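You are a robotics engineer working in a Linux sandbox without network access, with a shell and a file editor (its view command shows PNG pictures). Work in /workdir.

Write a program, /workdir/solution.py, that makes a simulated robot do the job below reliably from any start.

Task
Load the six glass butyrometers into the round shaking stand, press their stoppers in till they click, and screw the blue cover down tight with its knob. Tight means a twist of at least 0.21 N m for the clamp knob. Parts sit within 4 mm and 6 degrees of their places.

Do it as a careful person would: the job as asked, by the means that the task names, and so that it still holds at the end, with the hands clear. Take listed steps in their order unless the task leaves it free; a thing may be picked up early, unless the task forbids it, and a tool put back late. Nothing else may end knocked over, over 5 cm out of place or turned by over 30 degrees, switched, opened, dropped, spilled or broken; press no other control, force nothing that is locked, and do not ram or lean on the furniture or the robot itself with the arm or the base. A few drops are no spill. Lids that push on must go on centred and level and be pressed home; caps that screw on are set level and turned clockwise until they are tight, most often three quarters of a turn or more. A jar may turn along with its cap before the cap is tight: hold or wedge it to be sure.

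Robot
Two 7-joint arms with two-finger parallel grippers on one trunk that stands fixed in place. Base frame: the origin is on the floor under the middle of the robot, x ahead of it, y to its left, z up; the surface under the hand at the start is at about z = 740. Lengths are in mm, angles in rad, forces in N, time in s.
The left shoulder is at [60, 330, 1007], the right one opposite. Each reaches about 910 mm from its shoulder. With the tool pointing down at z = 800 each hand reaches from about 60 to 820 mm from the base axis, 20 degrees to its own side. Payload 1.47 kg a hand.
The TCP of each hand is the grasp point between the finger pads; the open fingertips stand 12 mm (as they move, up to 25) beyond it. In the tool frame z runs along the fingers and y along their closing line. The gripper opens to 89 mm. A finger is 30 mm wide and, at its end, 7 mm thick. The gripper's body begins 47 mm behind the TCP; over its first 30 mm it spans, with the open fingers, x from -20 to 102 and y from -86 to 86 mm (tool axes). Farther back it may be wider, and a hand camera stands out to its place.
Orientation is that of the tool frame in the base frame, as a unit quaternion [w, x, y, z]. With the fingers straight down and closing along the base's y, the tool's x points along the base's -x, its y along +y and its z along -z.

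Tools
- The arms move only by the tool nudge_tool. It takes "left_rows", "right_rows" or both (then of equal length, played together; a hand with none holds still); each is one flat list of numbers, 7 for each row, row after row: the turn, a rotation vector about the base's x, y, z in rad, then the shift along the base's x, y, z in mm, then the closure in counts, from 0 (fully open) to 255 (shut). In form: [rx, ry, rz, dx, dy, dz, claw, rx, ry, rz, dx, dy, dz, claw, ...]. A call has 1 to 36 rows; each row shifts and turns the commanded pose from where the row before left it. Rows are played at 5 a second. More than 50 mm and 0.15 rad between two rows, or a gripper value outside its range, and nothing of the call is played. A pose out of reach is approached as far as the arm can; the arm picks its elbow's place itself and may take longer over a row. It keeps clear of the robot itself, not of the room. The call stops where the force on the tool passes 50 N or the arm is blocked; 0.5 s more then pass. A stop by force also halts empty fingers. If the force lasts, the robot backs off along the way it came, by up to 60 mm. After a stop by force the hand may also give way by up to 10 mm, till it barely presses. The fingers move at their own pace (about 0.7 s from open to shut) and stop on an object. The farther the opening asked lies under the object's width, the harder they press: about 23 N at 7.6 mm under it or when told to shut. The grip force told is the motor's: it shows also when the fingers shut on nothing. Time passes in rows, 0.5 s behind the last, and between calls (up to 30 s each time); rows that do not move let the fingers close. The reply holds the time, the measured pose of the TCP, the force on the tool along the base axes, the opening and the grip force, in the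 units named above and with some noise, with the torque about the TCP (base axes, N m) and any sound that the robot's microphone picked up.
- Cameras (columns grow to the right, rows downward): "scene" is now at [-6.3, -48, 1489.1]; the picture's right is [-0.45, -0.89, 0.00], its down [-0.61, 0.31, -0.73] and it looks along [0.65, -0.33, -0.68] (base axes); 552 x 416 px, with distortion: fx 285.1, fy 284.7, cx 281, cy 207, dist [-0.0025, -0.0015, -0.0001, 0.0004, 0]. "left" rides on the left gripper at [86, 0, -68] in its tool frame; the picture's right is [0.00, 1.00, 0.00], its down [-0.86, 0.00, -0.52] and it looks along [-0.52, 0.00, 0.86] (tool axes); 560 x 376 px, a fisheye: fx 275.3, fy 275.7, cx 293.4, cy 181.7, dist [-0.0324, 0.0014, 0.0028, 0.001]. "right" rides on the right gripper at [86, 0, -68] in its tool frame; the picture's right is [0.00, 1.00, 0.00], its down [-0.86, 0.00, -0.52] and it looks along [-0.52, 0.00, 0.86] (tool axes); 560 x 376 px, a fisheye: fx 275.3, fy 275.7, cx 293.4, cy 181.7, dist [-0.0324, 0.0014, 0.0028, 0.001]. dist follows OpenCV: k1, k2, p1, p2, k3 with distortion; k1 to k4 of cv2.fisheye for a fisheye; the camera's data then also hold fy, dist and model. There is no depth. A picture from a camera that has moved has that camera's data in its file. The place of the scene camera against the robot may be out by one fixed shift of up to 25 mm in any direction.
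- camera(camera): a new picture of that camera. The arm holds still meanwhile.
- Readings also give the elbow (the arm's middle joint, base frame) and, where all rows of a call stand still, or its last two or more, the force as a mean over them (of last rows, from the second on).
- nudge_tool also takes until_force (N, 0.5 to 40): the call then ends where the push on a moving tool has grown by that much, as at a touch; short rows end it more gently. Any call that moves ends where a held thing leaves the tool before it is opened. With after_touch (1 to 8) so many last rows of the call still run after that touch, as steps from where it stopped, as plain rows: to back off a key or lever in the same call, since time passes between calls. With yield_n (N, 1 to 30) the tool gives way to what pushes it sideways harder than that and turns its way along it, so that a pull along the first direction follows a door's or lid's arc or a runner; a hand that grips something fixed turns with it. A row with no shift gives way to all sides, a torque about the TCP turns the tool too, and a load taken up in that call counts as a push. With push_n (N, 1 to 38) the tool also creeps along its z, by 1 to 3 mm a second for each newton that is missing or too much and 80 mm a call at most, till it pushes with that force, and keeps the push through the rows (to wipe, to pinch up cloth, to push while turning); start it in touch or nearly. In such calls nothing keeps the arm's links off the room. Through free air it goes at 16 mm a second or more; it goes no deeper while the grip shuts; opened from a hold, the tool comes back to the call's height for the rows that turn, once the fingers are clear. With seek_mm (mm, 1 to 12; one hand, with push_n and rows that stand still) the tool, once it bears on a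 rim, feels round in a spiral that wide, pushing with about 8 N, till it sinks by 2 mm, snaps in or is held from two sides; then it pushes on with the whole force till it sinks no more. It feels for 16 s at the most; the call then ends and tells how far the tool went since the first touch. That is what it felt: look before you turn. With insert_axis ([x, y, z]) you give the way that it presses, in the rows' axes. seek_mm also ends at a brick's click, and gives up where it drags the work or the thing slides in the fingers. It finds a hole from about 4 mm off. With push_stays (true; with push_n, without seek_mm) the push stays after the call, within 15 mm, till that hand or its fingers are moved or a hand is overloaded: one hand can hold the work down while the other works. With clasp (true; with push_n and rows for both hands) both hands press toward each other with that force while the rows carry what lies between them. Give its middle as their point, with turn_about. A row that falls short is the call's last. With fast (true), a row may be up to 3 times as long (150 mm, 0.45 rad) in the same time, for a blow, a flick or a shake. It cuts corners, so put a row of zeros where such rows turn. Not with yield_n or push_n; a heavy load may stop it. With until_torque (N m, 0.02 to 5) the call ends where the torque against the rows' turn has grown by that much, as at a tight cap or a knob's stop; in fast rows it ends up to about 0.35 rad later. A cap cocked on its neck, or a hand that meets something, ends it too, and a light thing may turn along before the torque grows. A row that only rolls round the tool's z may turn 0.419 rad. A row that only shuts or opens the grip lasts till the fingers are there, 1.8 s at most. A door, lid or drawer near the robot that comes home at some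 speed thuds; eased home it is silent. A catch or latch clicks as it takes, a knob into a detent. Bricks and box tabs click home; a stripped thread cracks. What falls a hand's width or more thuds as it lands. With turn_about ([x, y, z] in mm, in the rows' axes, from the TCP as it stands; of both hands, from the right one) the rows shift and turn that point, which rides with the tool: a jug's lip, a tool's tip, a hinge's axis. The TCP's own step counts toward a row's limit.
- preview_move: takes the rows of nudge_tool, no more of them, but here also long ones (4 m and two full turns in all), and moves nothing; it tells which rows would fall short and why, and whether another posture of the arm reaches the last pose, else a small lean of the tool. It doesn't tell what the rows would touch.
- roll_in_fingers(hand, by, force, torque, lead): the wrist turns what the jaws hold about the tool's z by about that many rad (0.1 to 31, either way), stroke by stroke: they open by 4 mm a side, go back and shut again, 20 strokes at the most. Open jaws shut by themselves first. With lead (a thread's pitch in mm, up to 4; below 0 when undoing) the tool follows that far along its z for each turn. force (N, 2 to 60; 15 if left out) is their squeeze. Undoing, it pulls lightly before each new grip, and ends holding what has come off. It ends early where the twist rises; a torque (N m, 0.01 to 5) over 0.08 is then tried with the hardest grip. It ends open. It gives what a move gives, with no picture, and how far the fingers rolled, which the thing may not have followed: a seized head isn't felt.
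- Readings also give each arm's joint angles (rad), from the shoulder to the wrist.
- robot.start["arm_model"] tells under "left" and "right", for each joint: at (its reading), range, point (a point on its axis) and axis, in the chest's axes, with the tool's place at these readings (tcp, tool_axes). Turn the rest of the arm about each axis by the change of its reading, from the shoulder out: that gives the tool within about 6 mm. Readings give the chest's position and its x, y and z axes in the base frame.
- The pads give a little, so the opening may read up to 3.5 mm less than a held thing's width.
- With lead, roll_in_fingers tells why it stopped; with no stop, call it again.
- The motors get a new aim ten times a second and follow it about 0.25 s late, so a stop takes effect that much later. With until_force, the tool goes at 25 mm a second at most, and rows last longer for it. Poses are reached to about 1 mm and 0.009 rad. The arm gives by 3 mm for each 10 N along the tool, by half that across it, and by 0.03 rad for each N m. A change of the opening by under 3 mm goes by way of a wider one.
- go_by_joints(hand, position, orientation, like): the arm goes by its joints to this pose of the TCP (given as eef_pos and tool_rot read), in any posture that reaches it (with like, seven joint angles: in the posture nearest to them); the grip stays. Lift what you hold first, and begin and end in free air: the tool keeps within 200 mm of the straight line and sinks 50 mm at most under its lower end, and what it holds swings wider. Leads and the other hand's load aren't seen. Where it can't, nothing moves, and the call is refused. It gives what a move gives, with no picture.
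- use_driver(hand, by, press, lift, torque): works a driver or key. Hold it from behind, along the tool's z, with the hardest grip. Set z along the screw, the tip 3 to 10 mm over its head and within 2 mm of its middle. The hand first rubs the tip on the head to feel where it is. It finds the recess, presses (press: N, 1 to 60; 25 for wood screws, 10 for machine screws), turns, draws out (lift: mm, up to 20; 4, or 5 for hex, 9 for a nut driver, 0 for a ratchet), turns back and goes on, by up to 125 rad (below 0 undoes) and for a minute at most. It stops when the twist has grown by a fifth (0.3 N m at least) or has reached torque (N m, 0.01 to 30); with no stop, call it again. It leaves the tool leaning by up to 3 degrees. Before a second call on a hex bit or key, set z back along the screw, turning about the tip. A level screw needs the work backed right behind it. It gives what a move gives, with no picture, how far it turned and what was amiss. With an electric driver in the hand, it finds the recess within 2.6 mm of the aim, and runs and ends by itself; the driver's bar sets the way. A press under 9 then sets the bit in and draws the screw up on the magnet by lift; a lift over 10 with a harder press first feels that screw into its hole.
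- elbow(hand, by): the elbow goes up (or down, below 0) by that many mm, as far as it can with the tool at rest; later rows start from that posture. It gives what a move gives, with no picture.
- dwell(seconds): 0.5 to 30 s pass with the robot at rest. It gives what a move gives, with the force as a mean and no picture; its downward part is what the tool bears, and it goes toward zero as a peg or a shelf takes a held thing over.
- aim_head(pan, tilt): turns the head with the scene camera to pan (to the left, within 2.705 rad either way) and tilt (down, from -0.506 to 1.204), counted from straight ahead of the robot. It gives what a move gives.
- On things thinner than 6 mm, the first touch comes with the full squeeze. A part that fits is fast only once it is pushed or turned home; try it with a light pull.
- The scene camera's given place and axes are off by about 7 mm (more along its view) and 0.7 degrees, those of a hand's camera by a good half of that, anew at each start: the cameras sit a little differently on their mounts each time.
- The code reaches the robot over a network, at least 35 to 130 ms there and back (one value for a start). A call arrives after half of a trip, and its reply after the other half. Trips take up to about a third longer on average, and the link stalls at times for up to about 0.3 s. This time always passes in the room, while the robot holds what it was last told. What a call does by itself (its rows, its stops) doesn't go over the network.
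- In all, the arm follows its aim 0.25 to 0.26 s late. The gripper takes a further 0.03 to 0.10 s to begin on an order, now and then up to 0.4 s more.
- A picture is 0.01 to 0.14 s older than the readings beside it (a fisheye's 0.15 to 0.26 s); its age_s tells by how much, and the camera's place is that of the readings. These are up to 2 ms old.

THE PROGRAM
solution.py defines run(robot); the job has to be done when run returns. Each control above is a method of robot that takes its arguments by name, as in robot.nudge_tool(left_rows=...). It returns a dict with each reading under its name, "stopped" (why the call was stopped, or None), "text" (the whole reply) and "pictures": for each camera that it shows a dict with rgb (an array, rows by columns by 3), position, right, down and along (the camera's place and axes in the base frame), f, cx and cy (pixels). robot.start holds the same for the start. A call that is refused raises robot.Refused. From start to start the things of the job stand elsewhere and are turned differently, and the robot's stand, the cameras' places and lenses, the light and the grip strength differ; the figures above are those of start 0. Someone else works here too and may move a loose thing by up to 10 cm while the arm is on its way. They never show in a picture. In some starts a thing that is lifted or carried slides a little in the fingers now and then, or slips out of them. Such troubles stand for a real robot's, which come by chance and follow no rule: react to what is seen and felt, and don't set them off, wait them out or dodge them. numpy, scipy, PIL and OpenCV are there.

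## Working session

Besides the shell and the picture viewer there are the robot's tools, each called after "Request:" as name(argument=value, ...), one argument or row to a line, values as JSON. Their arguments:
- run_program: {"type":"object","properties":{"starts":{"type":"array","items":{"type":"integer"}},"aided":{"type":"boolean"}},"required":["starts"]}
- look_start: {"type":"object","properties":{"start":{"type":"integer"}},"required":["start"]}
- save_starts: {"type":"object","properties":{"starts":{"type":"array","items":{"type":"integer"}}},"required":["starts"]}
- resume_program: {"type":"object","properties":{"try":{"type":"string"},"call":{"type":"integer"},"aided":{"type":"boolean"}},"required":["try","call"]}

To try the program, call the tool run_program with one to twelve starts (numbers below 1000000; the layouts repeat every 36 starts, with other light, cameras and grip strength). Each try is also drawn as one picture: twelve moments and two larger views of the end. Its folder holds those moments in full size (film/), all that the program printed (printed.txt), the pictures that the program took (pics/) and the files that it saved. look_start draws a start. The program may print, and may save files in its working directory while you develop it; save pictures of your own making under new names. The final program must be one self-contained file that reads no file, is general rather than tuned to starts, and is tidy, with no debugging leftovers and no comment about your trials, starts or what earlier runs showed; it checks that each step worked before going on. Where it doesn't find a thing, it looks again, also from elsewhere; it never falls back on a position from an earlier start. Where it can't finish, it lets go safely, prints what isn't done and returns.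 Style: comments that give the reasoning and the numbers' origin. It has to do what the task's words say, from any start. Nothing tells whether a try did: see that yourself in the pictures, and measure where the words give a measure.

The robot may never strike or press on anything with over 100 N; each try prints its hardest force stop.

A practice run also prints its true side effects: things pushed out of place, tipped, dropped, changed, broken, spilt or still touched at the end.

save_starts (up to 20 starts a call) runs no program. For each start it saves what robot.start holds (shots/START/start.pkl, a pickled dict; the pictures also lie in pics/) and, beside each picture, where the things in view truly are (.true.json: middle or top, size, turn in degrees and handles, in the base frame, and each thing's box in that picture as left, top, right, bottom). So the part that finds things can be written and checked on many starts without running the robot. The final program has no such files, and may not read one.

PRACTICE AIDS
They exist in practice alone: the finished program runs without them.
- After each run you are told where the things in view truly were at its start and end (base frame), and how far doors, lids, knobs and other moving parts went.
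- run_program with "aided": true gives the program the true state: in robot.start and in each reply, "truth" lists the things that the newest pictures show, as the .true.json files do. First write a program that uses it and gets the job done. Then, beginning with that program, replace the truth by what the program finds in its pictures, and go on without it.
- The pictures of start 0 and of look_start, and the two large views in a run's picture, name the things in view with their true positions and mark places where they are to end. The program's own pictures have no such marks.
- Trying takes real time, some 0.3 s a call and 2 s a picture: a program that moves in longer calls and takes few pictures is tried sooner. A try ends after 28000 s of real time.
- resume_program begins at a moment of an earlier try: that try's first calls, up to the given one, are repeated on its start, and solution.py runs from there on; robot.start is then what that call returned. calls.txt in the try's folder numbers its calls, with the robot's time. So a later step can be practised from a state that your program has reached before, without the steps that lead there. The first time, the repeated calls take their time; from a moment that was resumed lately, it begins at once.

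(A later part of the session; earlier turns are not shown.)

```bash
cd /workdir && ls && ls dev && wc -l dev/main.py && sed -n 1,420p dev/main.py
```

```text
dev
pics
runs
shots
solution.py
start0
v
bundle.pkl
crop.py
ed.py
elb.py
ev.py
exp.py
geo.py
inject.py
kin.py
lib0.py
lib1.py
lik.py
lik2.py
logs.py
m1.py
m2.py
m3.py
m4.py
main.py
main_v1.py
main_v2.py
main_v3.py
mk.sh
mount0.npy
mounts.pkl
p1.py
plan.py
proto.py
rec.sh
rp.py
s1.py
s10.py
s11.py
s12.py
s13.py
s14.py
s2.py
s3.py
s4.py
s5.py
s6.py
s7.py
s8.py
s9.py
see.py
sheet.py
skel.py
strays.pkl
summ.py
t1.py
t10.py
t2.py
t3.py
t4.py
t5.py
t6.py
t7.py
t8.py
t9.py
tr.py
u1.py
u2.py
u3.py
u4.py
u5.py
u6.py
u7.py
wrap.py
x1.py
x2.py
x3.py
x4.py
xx.py
1624 dev/main.py
"""Load six butyrometers into the shaking stand, stopper them and clamp the cover on.

The right hand does the work and finds everything with its own camera.  The left
hand only lends its camera, to see the pockets in the underside of the cover.

All parts are round and stand upright, so each is modelled as a few level circles.
A coarse search by colour or by edges proposes places; fitting the circles to the
edges in the pictures then measures and confirms them.

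Every step is checked.  A failed check raises Trouble: the hand puts back what it
holds, looks over the table anew and takes that step again.

Lengths are in mm and in the base frame.  Angles are in rad, but the azimuth and
tilt of the tool are in degrees.
"""
from collections import namedtuple

import cv2
import numpy as np
from scipy.ndimage import distance_transform_edt, gaussian_filter, map_coordinates, maximum_filter, spline_filter
from scipy.optimize import least_squares
from scipy.spatial.transform import Rotation


class Trouble(Exception):
    """A step did not go as it should."""


# ---------------------------------------------------------------- the parts
# The table's height is given.  The sizes of the parts are as measured in
# calibrated pictures and by touch.

TABLE = 740.0
TRAY = TABLE + 18             # top of the stoppers' trays
RACK = TABLE + 123.5          # upper plate of the tubes' racks
PLATE = TABLE + 126.2         # upper plate of the stand
POST_TOP = TABLE + 203        # the 16 mm post in its middle ...
STUD_TOP = TABLE + 250        # ... goes on as an 8 mm stud
HOLE_CIRCLE = 52.0            # radius on which its six holes lie
TUBE_TOP = TABLE + 196        # the same in the rack and in the stand
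TUBE_LENGTH = 190.0
STOPPER_HOME = TUBE_TOP + 14  # top of a stopper that has clicked in
STOPPER_LENGTH = 26.0
COVER_HEIGHT = 30.0           # up to the top of its hub
COVER_HOME = TABLE + 235.5    # hub's top with the stoppers in the 5 mm deep pockets
KNOB_HEIGHT = 23.0
KNOB_SET = TABLE + 266        # knob's top where it rests on the start of the thread
KNOB_HOME = COVER_HOME + KNOB_HEIGHT
THREAD_PITCH = 1.25           # M8
TWIST = 0.29                  # N m: the 0.21 asked for, and four times the sensor's noise

EMPTY, LOADED, STOPPERED = range(3)   # what a hole of the stand holds
UP = np.array([0.0, 0, 1])

# An outline has a row for each circle: x, y, radius, height of the half that is
# farther from the camera, height of the nearer half.  An upright cylinder seen
# from above is bounded by the far half of its top and the near half of its foot.
UNSEEN = np.nan


def tube_outline(x, y, top):
    """Top of the milk, top of the tan layer under it, and the rack's hole."""
    return np.array([[x, y, 10.65, top - 27.1, top - 27.1],
                     [x, y, 10.5, UNSEEN, top - 61],
                     [x, y, 13.0, UNSEEN, RACK]])


def stopper_outline(x, y, top):
    return np.array([[x, y, 10.0, top - 2, top - 13.7]])


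def cover_outline(x, y, top):
    return np.array([[x, y, 71.8, top - 21, top - 21.4]])


def underside_outline(x, y, bottom):
    return np.array([[x, y, 72.0, bottom, bottom + 7]])


def knob_outline(x, y, top):
    return np.array([[x, y, 15.9, top - 2.6, top - 22.8]])


def hole_places(stand):
    angles = stand[2] + np.arange(6) * np.pi / 3
    return stand[:2] + HOLE_CIRCLE * np.c_[np.cos(angles), np.sin(angles)]


def stand_outline(stand, holes):
    """The stand at (x, y, turn), with what its holes hold."""
    rows = [[stand[0], stand[1], 72.0, PLATE, UNSEEN]]
    for (x, y), held in zip(hole_places(stand), holes):
        rows.append([x, y, 12.5, UNSEEN, PLATE])
        if held == LOADED:
            rows.extend(tube_outline(x, y, TUBE_TOP)[:2])
        elif held == STOPPERED:
            rows.extend(stopper_outline(x, y, STOPPER_HOME))
    return np.array(rows)


# ---------------------------------------------------------------- reach and room

# From the arm model: the shoulder, the length from the TCP back to the flange's
# pivot, the wrist's sideways step there, and the stretched arm up to the wrist.
SHOULDER = np.array([60.0, -330.0, 1007.0])
HAND_LENGTH, WRIST_STEP, ARM_LENGTH = 246.8, 76.0, 648.8
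TABLE_REACH = 880             # so far from the shoulder these reach a thing on the table
FINGERTIP = 24.0              # so far beyond the TCP the half shut fingers end
FINGER_HALF_WIDTH = 15.0
FULL_OPENING = 89.0
CRUISE = STUD_TOP + 50        # TCP height at which fingers and a small load clear the stud

# Middle and half side of the square of table that the right arm can work on.
WORK_MIDDLE, WORK_HALF = np.array([660.0, -350.0]), 380


def unit(v):
    return v / (np.linalg.norm(v, axis=-1, keepdims=True) + 1e-9)


def among(xy, places, radius):
    return any(np.linalg.norm(place - xy) < radius for place in places)


def lean(azimuth, tilt):
    """Tool pointing down, its camera towards the azimuth, its fingers swung that way by tilt."""
    return Rotation.from_euler("ZY", [azimuth, -tilt], degrees=True).as_matrix() @ np.diag([1.0, -1, -1])


def hand_boxes(opening):
    """One side of the gripper as boxes in the tool frame (low corner, high corner).

    Five boxes for the finger and its links, three for the body, one for the plug
    at its back and one for the camera.
    """
    h = opening / 2
    return np.array([[-15, h, -18, 15, h + 7, 24], [-9, h + 7, -20, 9, h + 14, 14],
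                     [-13, h + 3, -55, 13, h + 19, -13], [-9, h + 19, -45, 9, h + 36, -22],
                     [-9, h + 36, -70, 9, h + 54, -33], [-20, -1, -62, 20, 58, -48],
                     [-25, -1, -75, 25, 58, -62], [-38, -1, -150, 38, 58, -75],
                     [-58, -1, -115, -20, 25, -72], [20, -1, -110, 104, 25, -47]], float)


def pivot_and_wrist(p, R):
    axis = R[:, 2]
    pivot = p - HAND_LENGTH * axis
    inward = SHOULDER - pivot
    return pivot, pivot + WRIST_STEP * unit(inward - axis * (inward @ axis))


def spare_reach(p, R):
    return ARM_LENGTH - np.linalg.norm(pivot_and_wrist(p, R)[1] - SHOULDER)


def within_reach(p, R, spare=6):
    """p, drawn level towards the shoulder until the arm reaches it with this much to spare."""
    p = np.array(p, float)
    step = 2 * unit((SHOULDER - p) * [1, 1, 0])
    for _ in range(200):
        if spare_reach(p, R) >= spare:
            break
        p += step
    return p


def rod(xy, radius, foot, top):
    """An upright obstacle as balls: rows of x, y, z, radius."""
    last = top - 0.6 * radius
    return np.array([[*xy[:2], z, radius] for z in [*np.arange(foot, last, radius), last]])


def drum(xy, radius, top):
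    """The wall of a wide round obstacle, as balls.  It goes down to the table even
    where the thing overhangs, since the hand comes from above."""
    angles = np.linspace(0, 2 * np.pi, 28, endpoint=False)
    ring = xy[:2] + (radius - 8) * np.c_[np.cos(angles), np.sin(angles)]
    return np.array([[x, y, z, 8] for z in np.arange(top - 6, TABLE, -16) for x, y in ring])


def hand_gap(p, R, opening, balls):
    local = (balls[:, :3] - p) @ R
    local[:, 1] = np.abs(local[:, 1])
    boxes = hand_boxes(opening)
    outside = np.maximum(np.maximum(boxes[:, :3] - local[:, None], local[:, None] - boxes[:, 3:]), 0)
    return (np.linalg.norm(outside, axis=2).min(1) - balls[:, 3]).min(initial=np.inf)


def arm_gap(p, R, balls):
    """Room round the wrist and the end of the forearm, which are taken as five balls."""
    pivot, wrist = pivot_and_wrist(p, R)
    back = unit(SHOULDER - wrist)
    arm = np.array([[*(pivot + 60 * R[:, 2]), 48], [*pivot, 62], [*wrist, 75],
                    [*(wrist + 70 * back), 75], [*(wrist + 140 * back), 70]])
    return (np.linalg.norm(balls[:, None, :3] - arm[:, :3], axis=2) - arm[:, 3] - balls[:, 3:]).min(initial=np.inf)


def over_tips(point, R):
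    """How high a point of the tool frame is over the lowest corner of the fingers."""
    return R[2] @ (point - [0, 0, FINGERTIP]) + FINGER_HALF_WIDTH * abs(R[2, 0])


def grasp_point(xy, tip, R):
    """The TCP that sets the pads astride the upright axis at xy, their lowest corner at height tip."""
    # The part of the pads that reaches lowest: 16 mm beyond the TCP, and farther back with more tilt.
    pad = R @ [-np.clip(np.degrees(np.arcsin(R[2, 0])) / 4, -8, 8), 0, 16]
    return np.array([xy[0] - pad[0], xy[1] - pad[1], tip + over_tips(np.zeros(3), R)])


# A place that the hand must get to: the fingertips' height there, how far it must
# be able to rise from it, and the obstacles around it.
Spot = namedtuple("Spot", "xy tip rise balls")


def ease(spot, opening, R):
    """Above 0 where the pose is possible; about 1 with 25 mm of reach to spare, 12 mm
    of room at the hand and 30 mm at the arm, whose elbow the robot places itself."""
    p = grasp_point(spot.xy, spot.tip, R)
    margins = np.array([min(spare_reach(p, R), spare_reach(p + [0, 0, spot.rise], R)) / 25,
                        hand_gap(p, R, opening, spot.balls) / 12, arm_gap(p, R, spot.balls) / 30])
    worst = min(margins.min(), 1)
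    return worst + 0.1 * np.minimum(margins, 1.6).sum() if worst > 0 else worst - 1


def choose_leans(spots, opening, tilts):
    """An orientation for each spot, all of one tilt, so that a part stays upright between them."""
    azimuths = np.arange(-80, 61, 10)     # what the last joint's range allows
    best, best_score = None, -np.inf
    for tilt in tilts:
        eases = np.array([[ease(spot, opening, lean(a, tilt)) for a in azimuths] for spot in spots])
        # Other things being equal: little tilt, and the camera facing away from the shoulder.
        scores = eases - 0.0025 * tilt - 0.0008 * np.abs(azimuths + 20)
        score = scores.max(1).min() + 0.1 * scores.max(1).sum()
        if eases.max(1).min() > 0 and score > best_score:
            best, best_score = [lean(azimuths[i], tilt) for i in scores.argmax(1)], score
    if best is None:
        raise Trouble("the hand has no reach or no room for this")
    return best


Hold = namedtuple("Hold", "ease xy axis tilt R")


def holds(spot, opening, axis):
    """The easiest hold on a part with this axis, for each angle between the tool and that axis.

    The fingers close level and square to the axis.  Tilted by under -32 degrees the
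    camera would meet the table, by over 62 the gripper's back.
    """
    best = {}
    for azimuth in range(-120, 61, 5):     # half a turn, all that the last joint allows
        along, across, down = axis @ lean(azimuth, 0)
        slant = np.degrees(np.arctan2(-along, -down))
        for angle in range(-180, 180, 10):
            tilt = (angle + slant + 180) % 360 - 180
            if abs(across) < 0.09 and -32 < tilt < 62:      # the pads straighten 5 degrees of skew
                R = lean(azimuth, tilt)
                hold = Hold(ease(spot, opening, R) - 0.0025 * abs(tilt), spot.xy, axis, tilt, R)
                if hold.ease > (best[angle].ease if angle in best else 0):
                    best[angle] = hold
    return best


def easiest_move(here, goals):
    """The two holds that take a part from here to one of the goals in one grip, or None.

    It is taken with the tool tilted forward only: taken the other way, a low part
    would sit at the very corner of the pads that is uppermost when it is put down.
    """
    angles = {angle for angle, hold in here.items() if hold.tilt > -6}
    pairs = [(here[angle], there[angle]) for there in goals for angle in angles & there.keys()]
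    return max(pairs, key=lambda pair: min(pair[0].ease, pair[1].ease), default=None)


def pad_points(limits):
    """Where between the pads a thing can be held, the deepest place first, so that for each
    (orientation, height) in limits the fingers reach no more than that below it."""
    def depth(point):
        return min(FINGERTIP - point[2], FINGER_HALF_WIDTH - abs(point[0]))

    points = [np.array([x, 0.0, z]) for z in range(14, 22) for x in sorted(range(-11, 12), key=abs)]
    return sorted((p for p in points if all(over_tips(p, R) <= height for R, height in limits)), key=depth, reverse=True)


def detour(start, end, posts, reachable):
    """A way point that takes a hanging tube from start to end, wide of the posts (x, y, radius)."""
    def gap(a, b):
        along = np.clip((posts[:, :2] - a) @ (b - a) / max((b - a) @ (b - a), 1e-9), 0, 1)
        return (np.linalg.norm(a + along[:, None] * (b - a) - posts[:, :2], axis=1) - posts[:, 2]).min()

    def merit(via):
        # 28 mm from the tube's axis is room enough; beyond that the shorter way wins.
        length = np.linalg.norm(via - start) + np.linalg.norm(end - via)
        return min(gap(start, via), gap(via, end), 28) - 0.02 * length

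    options = grid((start + end) / 2, 140, 10, 0)[..., :2].reshape(-1, 2)
    for via in sorted(options, key=merit, reverse=True):
        if reachable(via) and min(gap(start, via), gap(via, end)) > 14:
            return via
    raise Trouble("there is no free way for the tube")


# ---------------------------------------------------------------- seeing

class Camera:
    """What is learnt about a hand camera."""
    PLACE = np.array([86.0, 0, -68])      # in the tool frame, as given

    def __init__(self):
        self.mount = np.zeros(6)          # shift and turn against its given pose, in its own axes
        self.cast = np.zeros(3)           # colour cast, as logarithms


class View:
    """A fisheye picture, and which of its pixels show the room rather than the hand."""

    def __init__(self, picture, camera, p, R, opening):
        self.camera, self.p, self.R, self.opening = camera, p, R, opening
        self.place = np.array(picture["position"], float)
        self.axes = Rotation.from_matrix(np.array([picture[k] for k in ("right", "down", "along")]).T).as_matrix()
        self.focal = np.array([picture["f"], picture["fy"]])
        self.middle = np.array([picture["cx"], picture["cy"]])
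        self.distortion = picture["dist"]
        rgb = picture["rgb"].astype(np.float32)
        # Square roots even out the grain, the power 1.5 leaves a blurred edge in its true
        # place, and differences of logarithms don't depend on the brightness.
        self.tone = np.sqrt(rgb)
        self.splines = [spline_filter(rgb[..., c] ** 1.5) for c in range(3)]
        self.log = np.log(cv2.GaussianBlur(rgb, (0, 0), 0.7) + 4)
        self.mask_hand()

    def mask_hand(self):
        free = np.zeros(self.tone.shape[:2], np.uint8)
        cv2.circle(free, tuple(int(c) for c in self.middle), int(1.03 * self.focal[0]), 1, -1)  # the lens's circle
        free[[0, -1]] = free[:, [0, -1]] = 0
        lattice = np.stack(np.meshgrid(*[[0, 0.5, 1]] * 3), -1).reshape(-1, 3)
        for box in hand_boxes(self.opening)[:7]:
            for side in (1, -1):
                corners = self.project(self.p + (box[:3] + lattice * (box[3:] - box[:3])) * [1, side, 1] @ self.R.T)
                cv2.fillConvexPoly(free, cv2.convexHull(corners.round().astype(np.int32)), 0)
        self.free = cv2.erode(free, np.ones((5, 5))).astype(np.float32)

    @property
    def eye(self):
        return self.place + self.axes @ self.camera.mount[:3]

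    def project(self, points):
        local = (points - self.eye) @ self.axes @ Rotation.from_rotvec(self.camera.mount[3:]).as_matrix()
        radius = np.hypot(local[..., 0], local[..., 1]) + 1e-9
        angle = np.arctan2(radius, local[..., 2])
        # Far outside the picture the polynomial would fold back into it, hence the cap.
        bent = angle * np.polyval([*self.distortion[::-1], 1], np.minimum(angle ** 2, 2.5))
        return local[..., :2] * (bent / radius)[..., None] * self.focal + self.middle

    def sample(self, image, points):
        """The image's values at a 2-D array of points, and whether each point is in sight."""
        pixels = self.project(points).astype(np.float32)
        return cv2.remap(image, pixels, None, cv2.INTER_LINEAR), cv2.remap(self.free, pixels, None, cv2.INTER_NEAREST)

    def colours(self):
        return np.moveaxis(self.log - self.camera.cast.astype(np.float32), 2, 0)


def ramp(value, low, high):
    return np.clip((value - low) / (high - low), 0, 1)


# Colour maps, from 0 to 1.  Each ramp lies about midway between the part's colour
# and its surroundings', in logarithms of the white-balanced channels.
TABLE_TINT = np.array([-0.175, 0, -0.115])    # the green mat against the gripper's white housing


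def orange(view):
    r, g, b = view.colours()
    return ramp(r - g, 0.35, 0.55) * ramp(g - b, 0.15, 0.35)


def blue(view):
    r, g, b = view.colours()
    return ramp(b - np.maximum(r, g), 0.12, 0.3)


def green(view):
    r, g, b = view.colours()
    return ramp(g - (r + b) / 2, 0.06, 0.1) * ramp(g - r, 0.0, 0.05)


def black(view):
    mat = green(view)
    lit = view.log[..., 1][mat * view.free > 0.9]
    return ramp((np.median(lit) if lit.size else 0) - view.log.max(2), 0.1, 0.5) * (1 - mat)


def white(view):
    return ramp(np.ptp(view.colours(), axis=0), 0.3, 0.15) * (1 - green(view))


def tan(view):
    """How much yellower than grey, leaving out the stoppers' orange."""
    r, g, b = view.colours()
    return np.where(r - g > 0.35, 0, np.minimum(r, g) - b)


def colour_cast(views):
    """The mat covers over half of the table, so the greener half of the table is mat."""
    samples = [view.sample(view.log, grid(WORK_MIDDLE, WORK_HALF, 8, TABLE)) for view in views]
    tints = np.vstack([values[seen > 0] for values, seen in samples])
    tints -= tints[:, 1:2].copy()
    return np.median(tints[tints.sum(1) <= np.median(tints.sum(1))], 0) - TABLE_TINT


def grid(middle, half, step, z):
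    steps = np.arange(-half, half + step / 2, step)
    x, y = np.meshgrid(middle[0] + steps, middle[1] + steps, indexing="ij")
    return np.stack([x, y, np.full_like(x, z)], -1)


def top_view(views, colour, points):
    """A colour map on a level plane, averaged over the views: what lies in that plane stays sharp."""
    values, seen = np.moveaxis([view.sample(colour(view), points) for view in views], 1, 0)
    return (values * seen).sum(0) / np.maximum(seen.sum(0), 1)
```

```bash
cd /workdir && sed -n 420,850p dev/main.py
```

```text
    return (values * seen).sum(0) / np.maximum(seen.sum(0), 1)


def peaks(score, least, apart):
    """Indices of the local maxima, best first."""
    cells = np.argwhere((score == maximum_filter(score, apart)) & (score > least))
    return sorted(map(tuple, cells), key=lambda cell: -score[cell])


CELL = 2    # mm; step of the coarse searches, fine enough for the fit to take over


def search_discs(views, middle, half, colour, z, inner, outer):
    """Places at height z that have the colour out to radius inner, and not just beyond radius outer."""
    points = grid(middle, half, CELL, z)
    radius = np.linalg.norm(grid((0, 0), CELL * (outer // CELL + 4), CELL, 0), axis=-1)
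    disc, surround = radius <= inner, (radius >= outer) & (radius <= outer + 6)
    score = cv2.filter2D(top_view(views, colour, points), -1, disc / disc.sum() - surround / surround.sum())
    return [points[cell][:2] for cell in peaks(score, 0.3, 2 * (inner // CELL) + 1)]


def search_stoppers(views, middle, half):
    return search_discs(views, middle, half, orange, TRAY + 9, 7, 15)


def search_fallen_stoppers(views, middle, half):
    """A height midway between those of a stopper on the table and one on a tray serves for both."""
    return search_discs(views, middle, half, orange, TRAY, 7, 18)


def search_cover(views, middle, half, top=TABLE + COVER_HEIGHT):
    return search_discs(views, middle, half, blue, top - 21, 66, 80)


def search_knob(views, middle, half):
    return search_discs(views, middle, half, black, TABLE + 12, 12, 23)


def search_tubes(views, middle, half):
    """The glass hardly shows; a tube is a tan band over the rack with white milk above it."""
    points = grid(middle, half, CELL, TUBE_TOP - 66.5)
    total = count = 0
    for view in views:
        tint, milk = tan(view), white(view)
        level = (view.eye - points) * [1, 1, 0]
        away, facing = np.linalg.norm(level, axis=-1), unit(level)
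        across = np.cross(facing, [0, 0, 1])
        band = np.mean([view.sample(tint, points + 11 * (np.cos(a) * facing + np.sin(a) * across))[0]
                        for a in (-0.7, 0, 0.7)], 0)
        above, above_seen = view.sample(tint, points + 11 * facing + [0, 0, 13])
        below, below_seen = view.sample(tint, points + 16 * facing - [0, 0, 6])
        column = np.min([view.sample(milk, points + [0, 0, z])[0] for z in (22, 30, 39)], 0)
        # From straight above the milk hides the band, and from afar it is too thin.
        usable = above_seen * below_seen * (away > 0.25 * (view.eye[2] - PLATE)) * (away < 420)
        total = total + usable * column * np.clip(band - np.maximum(above, below), -0.1, 0.3)
        count = count + usable
    score = total / np.maximum(count, min(len(views), 2))
    return [points[cell][:2] for cell in peaks(score, 0.04, 11)]


def search_stand(views, middle, half, holes, turn):
    """Likely poses of the stand, within 30 degrees of turn.

    Its steel may look white, grey or green, so only the directions of edges count.
    They are held as complex numbers of twice their angle, which drops their sign.
    """
    turns = turn + np.radians(np.arange(-30, 30, 3))
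    outlines = [stand_outline(np.array([0, 0, t]), holes) for t in turns]
    heights = np.fmax(outlines[0][:, 3], outlines[0][:, 4])
    offsets = grid((0, 0), 78, CELL, 0) @ [1, 1j, 0]
    scores = weight = 0
    for z in np.unique(heights):
        points = grid(middle, half, CELL, z)
        total = count = 0
        for view in views:
            tones, seen = view.sample(view.tone, points)
            dx, dy = np.gradient(cv2.GaussianBlur(tones, (0, 0), 0.8), axis=(0, 1))
            edge = ((dx + 1j * dy) ** 2).sum(2)
            total, count = total + seen * edge / (np.abs(edge) + 0.25), count + seen
        field = total / np.maximum(count, 1)
        matches = []
        for outline in outlines:
            rays = [(offsets - complex(x, y), r) for x, y, r in outline[heights == z, :3]]
            rings = sum(np.exp(-0.5 * ((np.abs(ray) - r) / 1.5) ** 2 + 2j * np.angle(ray)) for ray, r in rays)
            matches.append(cv2.filter2D(field.real, -1, rings.real) + cv2.filter2D(field.imag, -1, rings.imag))
        scores, weight = scores + np.array(matches), weight + np.abs(rings).sum()
    return [np.array([*points[cell][:2], turns[scores[:, cell[0], cell[1]].argmax()]])
            for cell in peaks(scores.max(0) / weight, 0.1, 13)]


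# Each of the two ways to trace a model in a view returns a function that gives
# points on the model's outline, and the outline's normals there in the picture.

def trace_circles(view, outline):
    middles = np.c_[outline[:, :2], np.fmax(outline[:, 3], outline[:, 4])]
    # A point for about every third pixel.
    counts = np.clip(2 * view.focal[0] * outline[:, 2] / np.linalg.norm(middles - view.eye, axis=1), 20, 120).astype(int)
    circle = np.repeat(np.arange(len(outline)), counts)
    angles = np.concatenate([np.arange(n) * 2 * np.pi / n for n in counts])
    outward = np.c_[np.cos(angles), np.sin(angles)]
    far = ((outline[circle, :2] + outline[circle, 2:3] * outward - view.eye[:2]) * outward).sum(1) > 0
    column = np.where(far, 3, 4)
    shown = np.isfinite(outline[circle, column])
    circle, outward, column = circle[shown], outward[shown], column[shown]

    def locate(rows):
        return np.c_[rows[circle, :2] + rows[circle, 2:3] * outward, rows[circle, column]]

    onward = np.cross([0, 0, 0.1], np.c_[outward, np.zeros(len(outward))])
    return locate, unit(view.project(locate(outline) + onward) - view.project(locate(outline)))[:, ::-1] * [1, -1]


def trace_cylinders(view, rims):
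    """A cylinder's outline is the hull of its two rims; where two overlap, neither shows an edge."""
    pixels = view.project(rims).astype(np.float32)
    hulls = [cv2.convexHull(points, returnPoints=False)[:, 0] for points in pixels]
    marks = []
    for k, hull in enumerate(hulls):
        for a, b in zip(hull, np.roll(hull, -1)):
            count = int(np.linalg.norm(pixels[k, b] - pixels[k, a]) / 3) + 1
            for share in (np.arange(count) + 0.5) / count:
                pixel = tuple(map(float, pixels[k, a] + share * (pixels[k, b] - pixels[k, a])))
                if all(cv2.pointPolygonTest(pixels[m, other], pixel, True) < -1 for m, other in enumerate(hulls) if m != k):
                    marks.append((k, a, b, share))
    k, a, b, share = map(np.array, zip(*marks))

    def locate(points):
        return points[k, a] + share[:, None] * (points[k, b] - points[k, a])

    return locate, unit(pixels[k, b] - pixels[k, a])[:, ::-1] * [1, -1]


def find_edges(view, points, normals, span):
    """Look for the strongest edge within span pixels of each point, along its normal.

    Returns which points found one, the pixels found, and how many points were in sight.
    """
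    pixels = view.project(points)
    steps = np.arange(-span - 0.5, span + 0.51, 0.25)
    probes = (pixels[:, None] + steps[:, None] * normals[:, None]).astype(np.float32)
    seen = cv2.remap(view.free, probes, None, cv2.INTER_NEAREST).min(1) > 0
    light = np.stack([map_coordinates(s, [probes[..., 1], probes[..., 0]], prefilter=False) for s in view.splines], -1)
    tones = light / (3 * (np.abs(light).mean(1, keepdims=True) + 8) ** (2 / 3))    # scaled like the square roots
    change = np.linalg.norm(tones[:, 4:] - tones[:, :-4], axis=-1)     # over one pixel
    peak = change.argmax(1)
    # The grain makes changes of up to about 0.3.
    good = seen & (peak > 0) & (peak < change.shape[1] - 1) & (change.max(1) > 0.45)
    peak = np.clip(peak, 1, change.shape[1] - 2)
    before, at, after = (change[np.arange(len(peak)), peak + i] for i in (-1, 0, 1))
    offsets = steps[peak + 2] + 0.25 * (before - after) / (2 * (before - 2 * at + after) - 1e-9)
    return good, pixels + normals * offsets[:, None], seen.sum()


Fit = namedtuple("Fit", "values support seen")
# Support is the share of an outline that lies on edges.  Chance gives about 0.25,
# a round look-alike about 0.5, and the right thing in free sight over 0.8.
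SURE = 0.62       # to tell what a thing is
STILL_THERE = 0.4  # to confirm a known thing that is partly hidden


def fit(views, model, guess, spans=(4, 2.5, 1.5), camera=None, trace=trace_circles):
    """Adjust the values of model(values) until its outline lies on the edges in the views.

    With camera, the last six values are that camera's mount.
    """
    def misses(values):
        if camera:
            camera.mount = values[-6:].copy()
        shape = model(values)
        return np.concatenate([((view.project(locate(shape)) - pixels) * normals).sum(1)[good]
                               for view, (locate, normals), (good, pixels, _) in zip(views, traces, edges)])

    values = np.array(guess, float)
    for span in spans:
        shape = model(values)
        traces = [trace(view, shape) for view in views]
        edges = [find_edges(view, locate(shape), normals, span) for view, (locate, normals) in zip(views, traces)]
        seen = sum(found[2] for found in edges)
        if len(misses(values)) < len(values) + 8:
            return Fit(values, 0.0, seen)
        values = least_squares(misses, values, loss="cauchy", f_scale=span / 5, x_scale="jac", max_nfev=15).x
        remaining = misses(values)
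    return Fit(values, (np.abs(remaining) < 0.8).sum() / max(seen, 20), seen)


# A kind of loose part: the height of its top where it waits, how far below that the
# fingertips go, its width between the pads, and the tilts of the tool that hold it well.
Kind = namedtuple("Kind", "name outline search top depth width tilts")
TUBE = Kind("butyrometer", tube_outline, search_tubes, TUBE_TOP, 20, 18, range(5, 46, 5))
STOPPER = Kind("stopper", stopper_outline, search_stoppers, TABLE + 32, 11, 19, range(10, 51, 5))
COVER = Kind("cover", cover_outline, search_cover, TABLE + COVER_HEIGHT, 19, 31, range(10, 61, 5))
KNOB = Kind("knob", knob_outline, search_knob, TABLE + KNOB_HEIGHT, 16, 32, range(0, 61, 5))

# The cylinders that show of a part in any attitude: radius, and the depths of both rims under its top.
CYLINDERS = {TUBE: [(10.6, 27.1, 61)], STOPPER: [(10, 0, 13), (5.4, 13, 25)], KNOB: [(15.9, 0, 23)]}


def fit_part(views, kind, guess, top=None):
    return fit(views, lambda xy: kind.outline(*xy, top or kind.top), guess)


def rims(kind, top, axis):
    axis = unit(axis)
    side = unit(np.cross(axis, [0.8, 0.5, 0.33]))     # any direction off the axis will do
    angles = np.linspace(0, 2 * np.pi, 24, endpoint=False)[:, None]
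    ring = np.cos(angles) * side + np.sin(angles) * np.cross(axis, side)
    return np.array([np.vstack([top - depth * axis + radius * ring for depth in depths])
                     for radius, *depths in CYLINDERS[kind]])


def attitudes(*tilts):
    """Axes at these tilts from upright, all round the compass."""
    return [-lean(heading, tilt)[:, 2] for tilt in tilts for heading in range(0, 360, 30 if tilt % 180 else 360)]


def fit_leaning_tube(views, hole):
    """Top and axis of a tube that stands in a hole, where it can lean by 26 degrees; None if there is none."""
    pivot = np.array([*hole, RACK])
    fits = [fit(views, lambda arm: rims(TUBE, pivot + arm, arm), (TUBE_TOP - RACK) * axis, (6, 3, 1.5),
                trace=trace_cylinders) for axis in attitudes(0, 11, 22)]
    best = max(fits, key=lambda found: found.support)
    return (pivot + best.values, unit(best.values)) if best.support > SURE else None


def fit_fallen(views, kind, xy):
    """Top and axis of a stopper or knob that rests near xy on the table or a tray; None if there is none."""
    # Its body fills the space that has its colour in all views.
    colour = orange if kind is STOPPER else black
    levels = np.array([grid(xy, 30, CELL, z) for z in np.arange(TABLE, TRAY + 34, CELL)])
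    values, seen = np.moveaxis([view.sample(colour(view), np.vstack(levels)) for view in views], 1, 0)
    filled = gaussian_filter((np.maximum(values, 1 - seen).min(0) * (seen.sum(0) > 1)).reshape(levels.shape[:3]),
                             2.5, mode="constant")
    middle = min((levels[cell] for cell in peaks(filled, 0.5, 9)), key=lambda p: np.linalg.norm(p[:2] - xy), default=None)
    if middle is None:
        return None

    def model(pose):
        return rims(kind, pose[:3], pose[3:])

    def rests(found):
        """On the table, on a tray, or with its plug in a tray's hole."""
        points = model(found.values)
        low = points[..., 2].min()
        borne = min(abs(low - TABLE), abs(low - TRAY)) < 3 or (found.values[5] > 0 and TABLE < low < TRAY)
        return borne and among(points[0].mean(0)[:2], [middle[:2]], 9)

    guesses = [[*([*middle[:2], floor + 10] + 9 * axis), *axis]
               for floor in (TABLE, TRAY) for axis in attitudes(0, 30, 60, 90, 180)]
    fits = [fit(views, model, guess, (8, 4, 2, 1.5), trace=trace_cylinders) for guess in guesses]
    best = max(filter(rests, fits), key=lambda found: found.support, default=None)
    if best is None or best.support < STILL_THERE:      # the trays may hide much of it
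        return None
    axis = unit(best.values[3:])
    # Within the fit's error of 8 degrees of level or plumb, it rests flat.
    flat = axis * [1, 1, 0] if abs(axis[2]) < 0.14 else axis * UP if abs(axis[2]) > 0.99 else axis
    return best.values[:3], unit(flat)


def knob_is_overturned(views, xy):
    """Whether the dark bore shows in its upper face."""
    face = grid(xy, 10, 1, KNOB.top)
    radius = np.linalg.norm(face[..., :2] - xy, axis=-1)
    light = top_view(views, lambda view: view.log[..., 1], face)
    return light[(radius > 7) & (radius < 10)].mean() - light[radius < 2.5].mean() > 0.15


def finger_middle(views):
    """Where along the tool's y the fingers meet, which may be 2 mm off the TCP as read.

    The open fingers are dark in every view and mirror each other about that place.
    """
    view = views[0]
    backdrop = np.percentile([v.log[..., 1] for v in views], 80, axis=0).astype(np.float32)
    y, z = np.meshgrid(view.opening / 2 + np.arange(-22, 25, 0.2), np.arange(-10, 30.0))

    def finger(side, middle):
        # Their outlines lie about 10 mm behind the middle of the pads.
        return view.sample(backdrop, view.p + np.stack([np.full_like(y, -10), middle + side * y, z], -1) @ view.R.T)[0]

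    dark, bright = np.percentile(finger(1, 0), [20, 80])
    low, high = 0.7 * dark + 0.3 * bright, 0.3 * dark + 0.7 * bright
    return min(np.arange(-3, 3, 0.05),
               key=lambda m: np.abs(ramp(finger(1, m), low, high) - ramp(finger(-1, m), low, high)).mean())


def pocket_turn(view, near):
    """The turn of the six dark pockets in the cover's underside, whose middle is near that point."""
    for xy in search_discs([view], near, 130, blue, near[2], 66, 80)[:1]:
        found = fit([view], lambda v: underside_outline(*v), [*xy, near[2]], (6, 4, 2.5, 1.5))
        x, y, z = found.values
        radius, angle = np.meshgrid(HOLE_CIRCLE + np.arange(-9, 10), np.radians(np.arange(360)), indexing="ij")
        points = np.stack([x + radius * np.cos(angle), y + radius * np.sin(angle), np.full_like(angle, z)], -1)
        shade = -view.sample(view.log[..., 2], points)[0].mean(0)
        sixfold = (shade * np.exp(6j * angle[0])).mean()
        # A pure sixfold wave would give 0.71 of the spread.
        if found.support > STILL_THERE and abs(sixfold) > 0.4 * shade.std():
            return np.angle(sixfold) / 6
    raise Trouble("the pockets under the cover can't be made out")


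# ---------------------------------------------------------------- moving

BUMP = 12     # N; well above the noise and the weight of any part, so the hand has met something


class Hand:
    """One arm and its gripper, with its latest readings."""

    def __init__(self, robot, side):
        self.robot, self.side = robot, side
        self.camera = Camera()
        self.claw = 0.0
        self.clicked = False      # whether a click was heard since this was last cleared
        self.stuck = False        # whether a move fell short since this was last cleared
        self.read(robot.start)

    def read(self, reply):
        w, x, y, z = reply[self.side + "_tool_rot"]
        self.p = np.array(reply[self.side + "_eef_pos"], float)
        self.R = Rotation.from_quat([x, y, z, w]).as_matrix()
        self.opening = reply[self.side + "_grip_width"]
        self.force = np.linalg.norm(reply[self.side + "_force"])
        self.joints = reply[self.side + "_joint angles"]
        self.clicked |= "snap" in reply["text"] or "click" in reply["text"]
        return reply

    def rows(self, shift, turn=(0, 0, 0), step=45):
        """Equal rows, within the limits of 50 mm and 0.15 rad each."""
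        count = max(1, int(np.ceil(max(np.linalg.norm(shift) / step, np.linalg.norm(turn) / 0.14))))
        return [[*np.divide(turn, count), *np.divide(shift, count), self.claw]] * count

    def play(self, rows, **options):
        """Play rows; returns why they were stopped, or None."""
        for first in range(0, len(rows), 36):
            flat = [float(value) for row in rows[first:first + 36] for value in row]
            stopped = self.read(self.robot.nudge_tool(**{self.side + "_rows": flat}, **options))["stopped"]
            if stopped:
                return stopped
        return None

    def move(self, rows, **options):
        stopped = self.play(rows, **options)
        if stopped:
            raise Trouble(stopped)

    def follow(self, points, **options):
        self.move([row for a, b in zip([self.p, *points], points) for row in self.rows(b - a)], **options)

    def go(self, p, R, step=45):
        """Straight to a pose.  Rows that fall short don't stop a call, so the readings must tell."""
        for attempt in range(4):
            shift, turn = p - self.p, Rotation.from_matrix(R @ self.R.T).as_rotvec()
            far, askew = np.linalg.norm(shift), np.linalg.norm(turn)
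            if attempt and far < 4 and askew < (0.009 if attempt < 3 else 0.02):
                return
            if attempt == 3 or (attempt and (far > 25 or askew > 0.05 or self.force > BUMP)):
                break
            self.move(self.rows(shift, turn * (askew > 0.008), step))   # the wrist ignores smaller turns
        self.stuck = True
        raise Trouble("the %s hand doesn't get to its place" % self.side)

    def travel(self, p, R, height=CRUISE):
        """Up to height, across and down, keeping within reach, which shrinks with height."""
        def column(foot, orientation):
            levels = np.linspace(foot[2], height, int(abs(height - foot[2]) // 45) + 2)[1:]
            return [within_reach([*foot[:2], z], orientation) for z in levels if height > foot[2] + 3]

        self.follow(column(self.p, self.R))
        down = column(p, R)[::-1] + [p]
        # Near half a turn, the short way round may be the one that the last joint can't take.
        if Rotation.from_matrix(R @ self.R.T).magnitude() > 2.5:
            self.go(within_reach((self.p + down[0]) / 2, lean(-30, 10), 20), lean(-30, 10))
        self.go(down[0], R)
        if len(down) > 1:
            self.follow(down[1:], until_force=BUMP)     # things may have been moved since the last look
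            self.go(p, R)

    def settle(self, target, offset=(0, 0, 0), tolerance=0.6):
        """Bring the point at offset in the tool frame onto target, closer than one move does."""
        for _ in range(6):
            error = target - (self.p + self.R @ offset)
            if np.hypot(*error[:2]) < tolerance and abs(error[2]) < 1.2:
                return
            self.move(self.rows(error))

    def wind_to(self, angle):
        """Roll the tool until the last joint reads this angle; the arms count it in opposite senses."""
        model = self.robot.start["arm_model"][self.side]
        sense = np.dot(model["axis"][6], model["tool_axes"][2])
        self.move(self.rows([0, 0, 0], self.R[:, 2] * sense * (angle - self.joints[6])))

    def rise(self, by, step=25):
        self.move(self.rows([0, 0, by], step=step))

    def sink(self, by, step, force):
        """Go down until the push has grown by force; returns whether it did."""
        return self.play(self.rows([0, 0, -by], step=step), until_force=force) is not None

    def seek(self, width, force):
        """Feel round for a hole under the load and press it in."""
        self.play(self.rows([0, 0, 0]) * 2, push_n=force, seek_mm=width, insert_axis=[0, 0, -1])

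    def aim_opening(self, opening):
        self.claw = 255 * (1 - min(opening / FULL_OPENING, 1))

    def set_opening(self, opening):
        self.aim_opening(opening)
        self.move(self.rows([0, 0, 0]) * 2)

    def look(self):
        # A picture is up to 0.26 s older than the pose that comes with it, so rest first.
        self.read(self.robot.dwell(seconds=0.5))
        picture = self.robot.camera(camera=self.side)["pictures"][self.side]
        return View(picture, self.camera, self.p, self.R, self.opening)

    def look_at(self, target, azimuth, tilt, distance):
        """Look with target 10 degrees above the picture's middle, where the fingers don't hide it."""
        R = lean(azimuth, tilt)
        sight = np.radians(31.2 - 10)     # the camera's axis is 31.2 degrees off the tool's
        p = target - R @ (distance * np.array([-np.sin(sight), 0, np.cos(sight)]) + Camera.PLACE)
        p[2] = max(p[2], CRUISE + 5)
        self.travel(within_reach(p, R), R)
        return self.look()


# ---------------------------------------------------------------- the job

# Rounds of poses (TCP, azimuth) that look straight down on the work area from well
# above the stand.  A later round is only taken if something is still missing.
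SURVEYS = [[((470, -470, 1130), -30), ((560, -350, 1130), -30), ((640, -230, 1120), -30)],
           [((640, -110, 1090), 10), ((720, -330, 1090), -20), ((600, -560, 1090), -60)],
```

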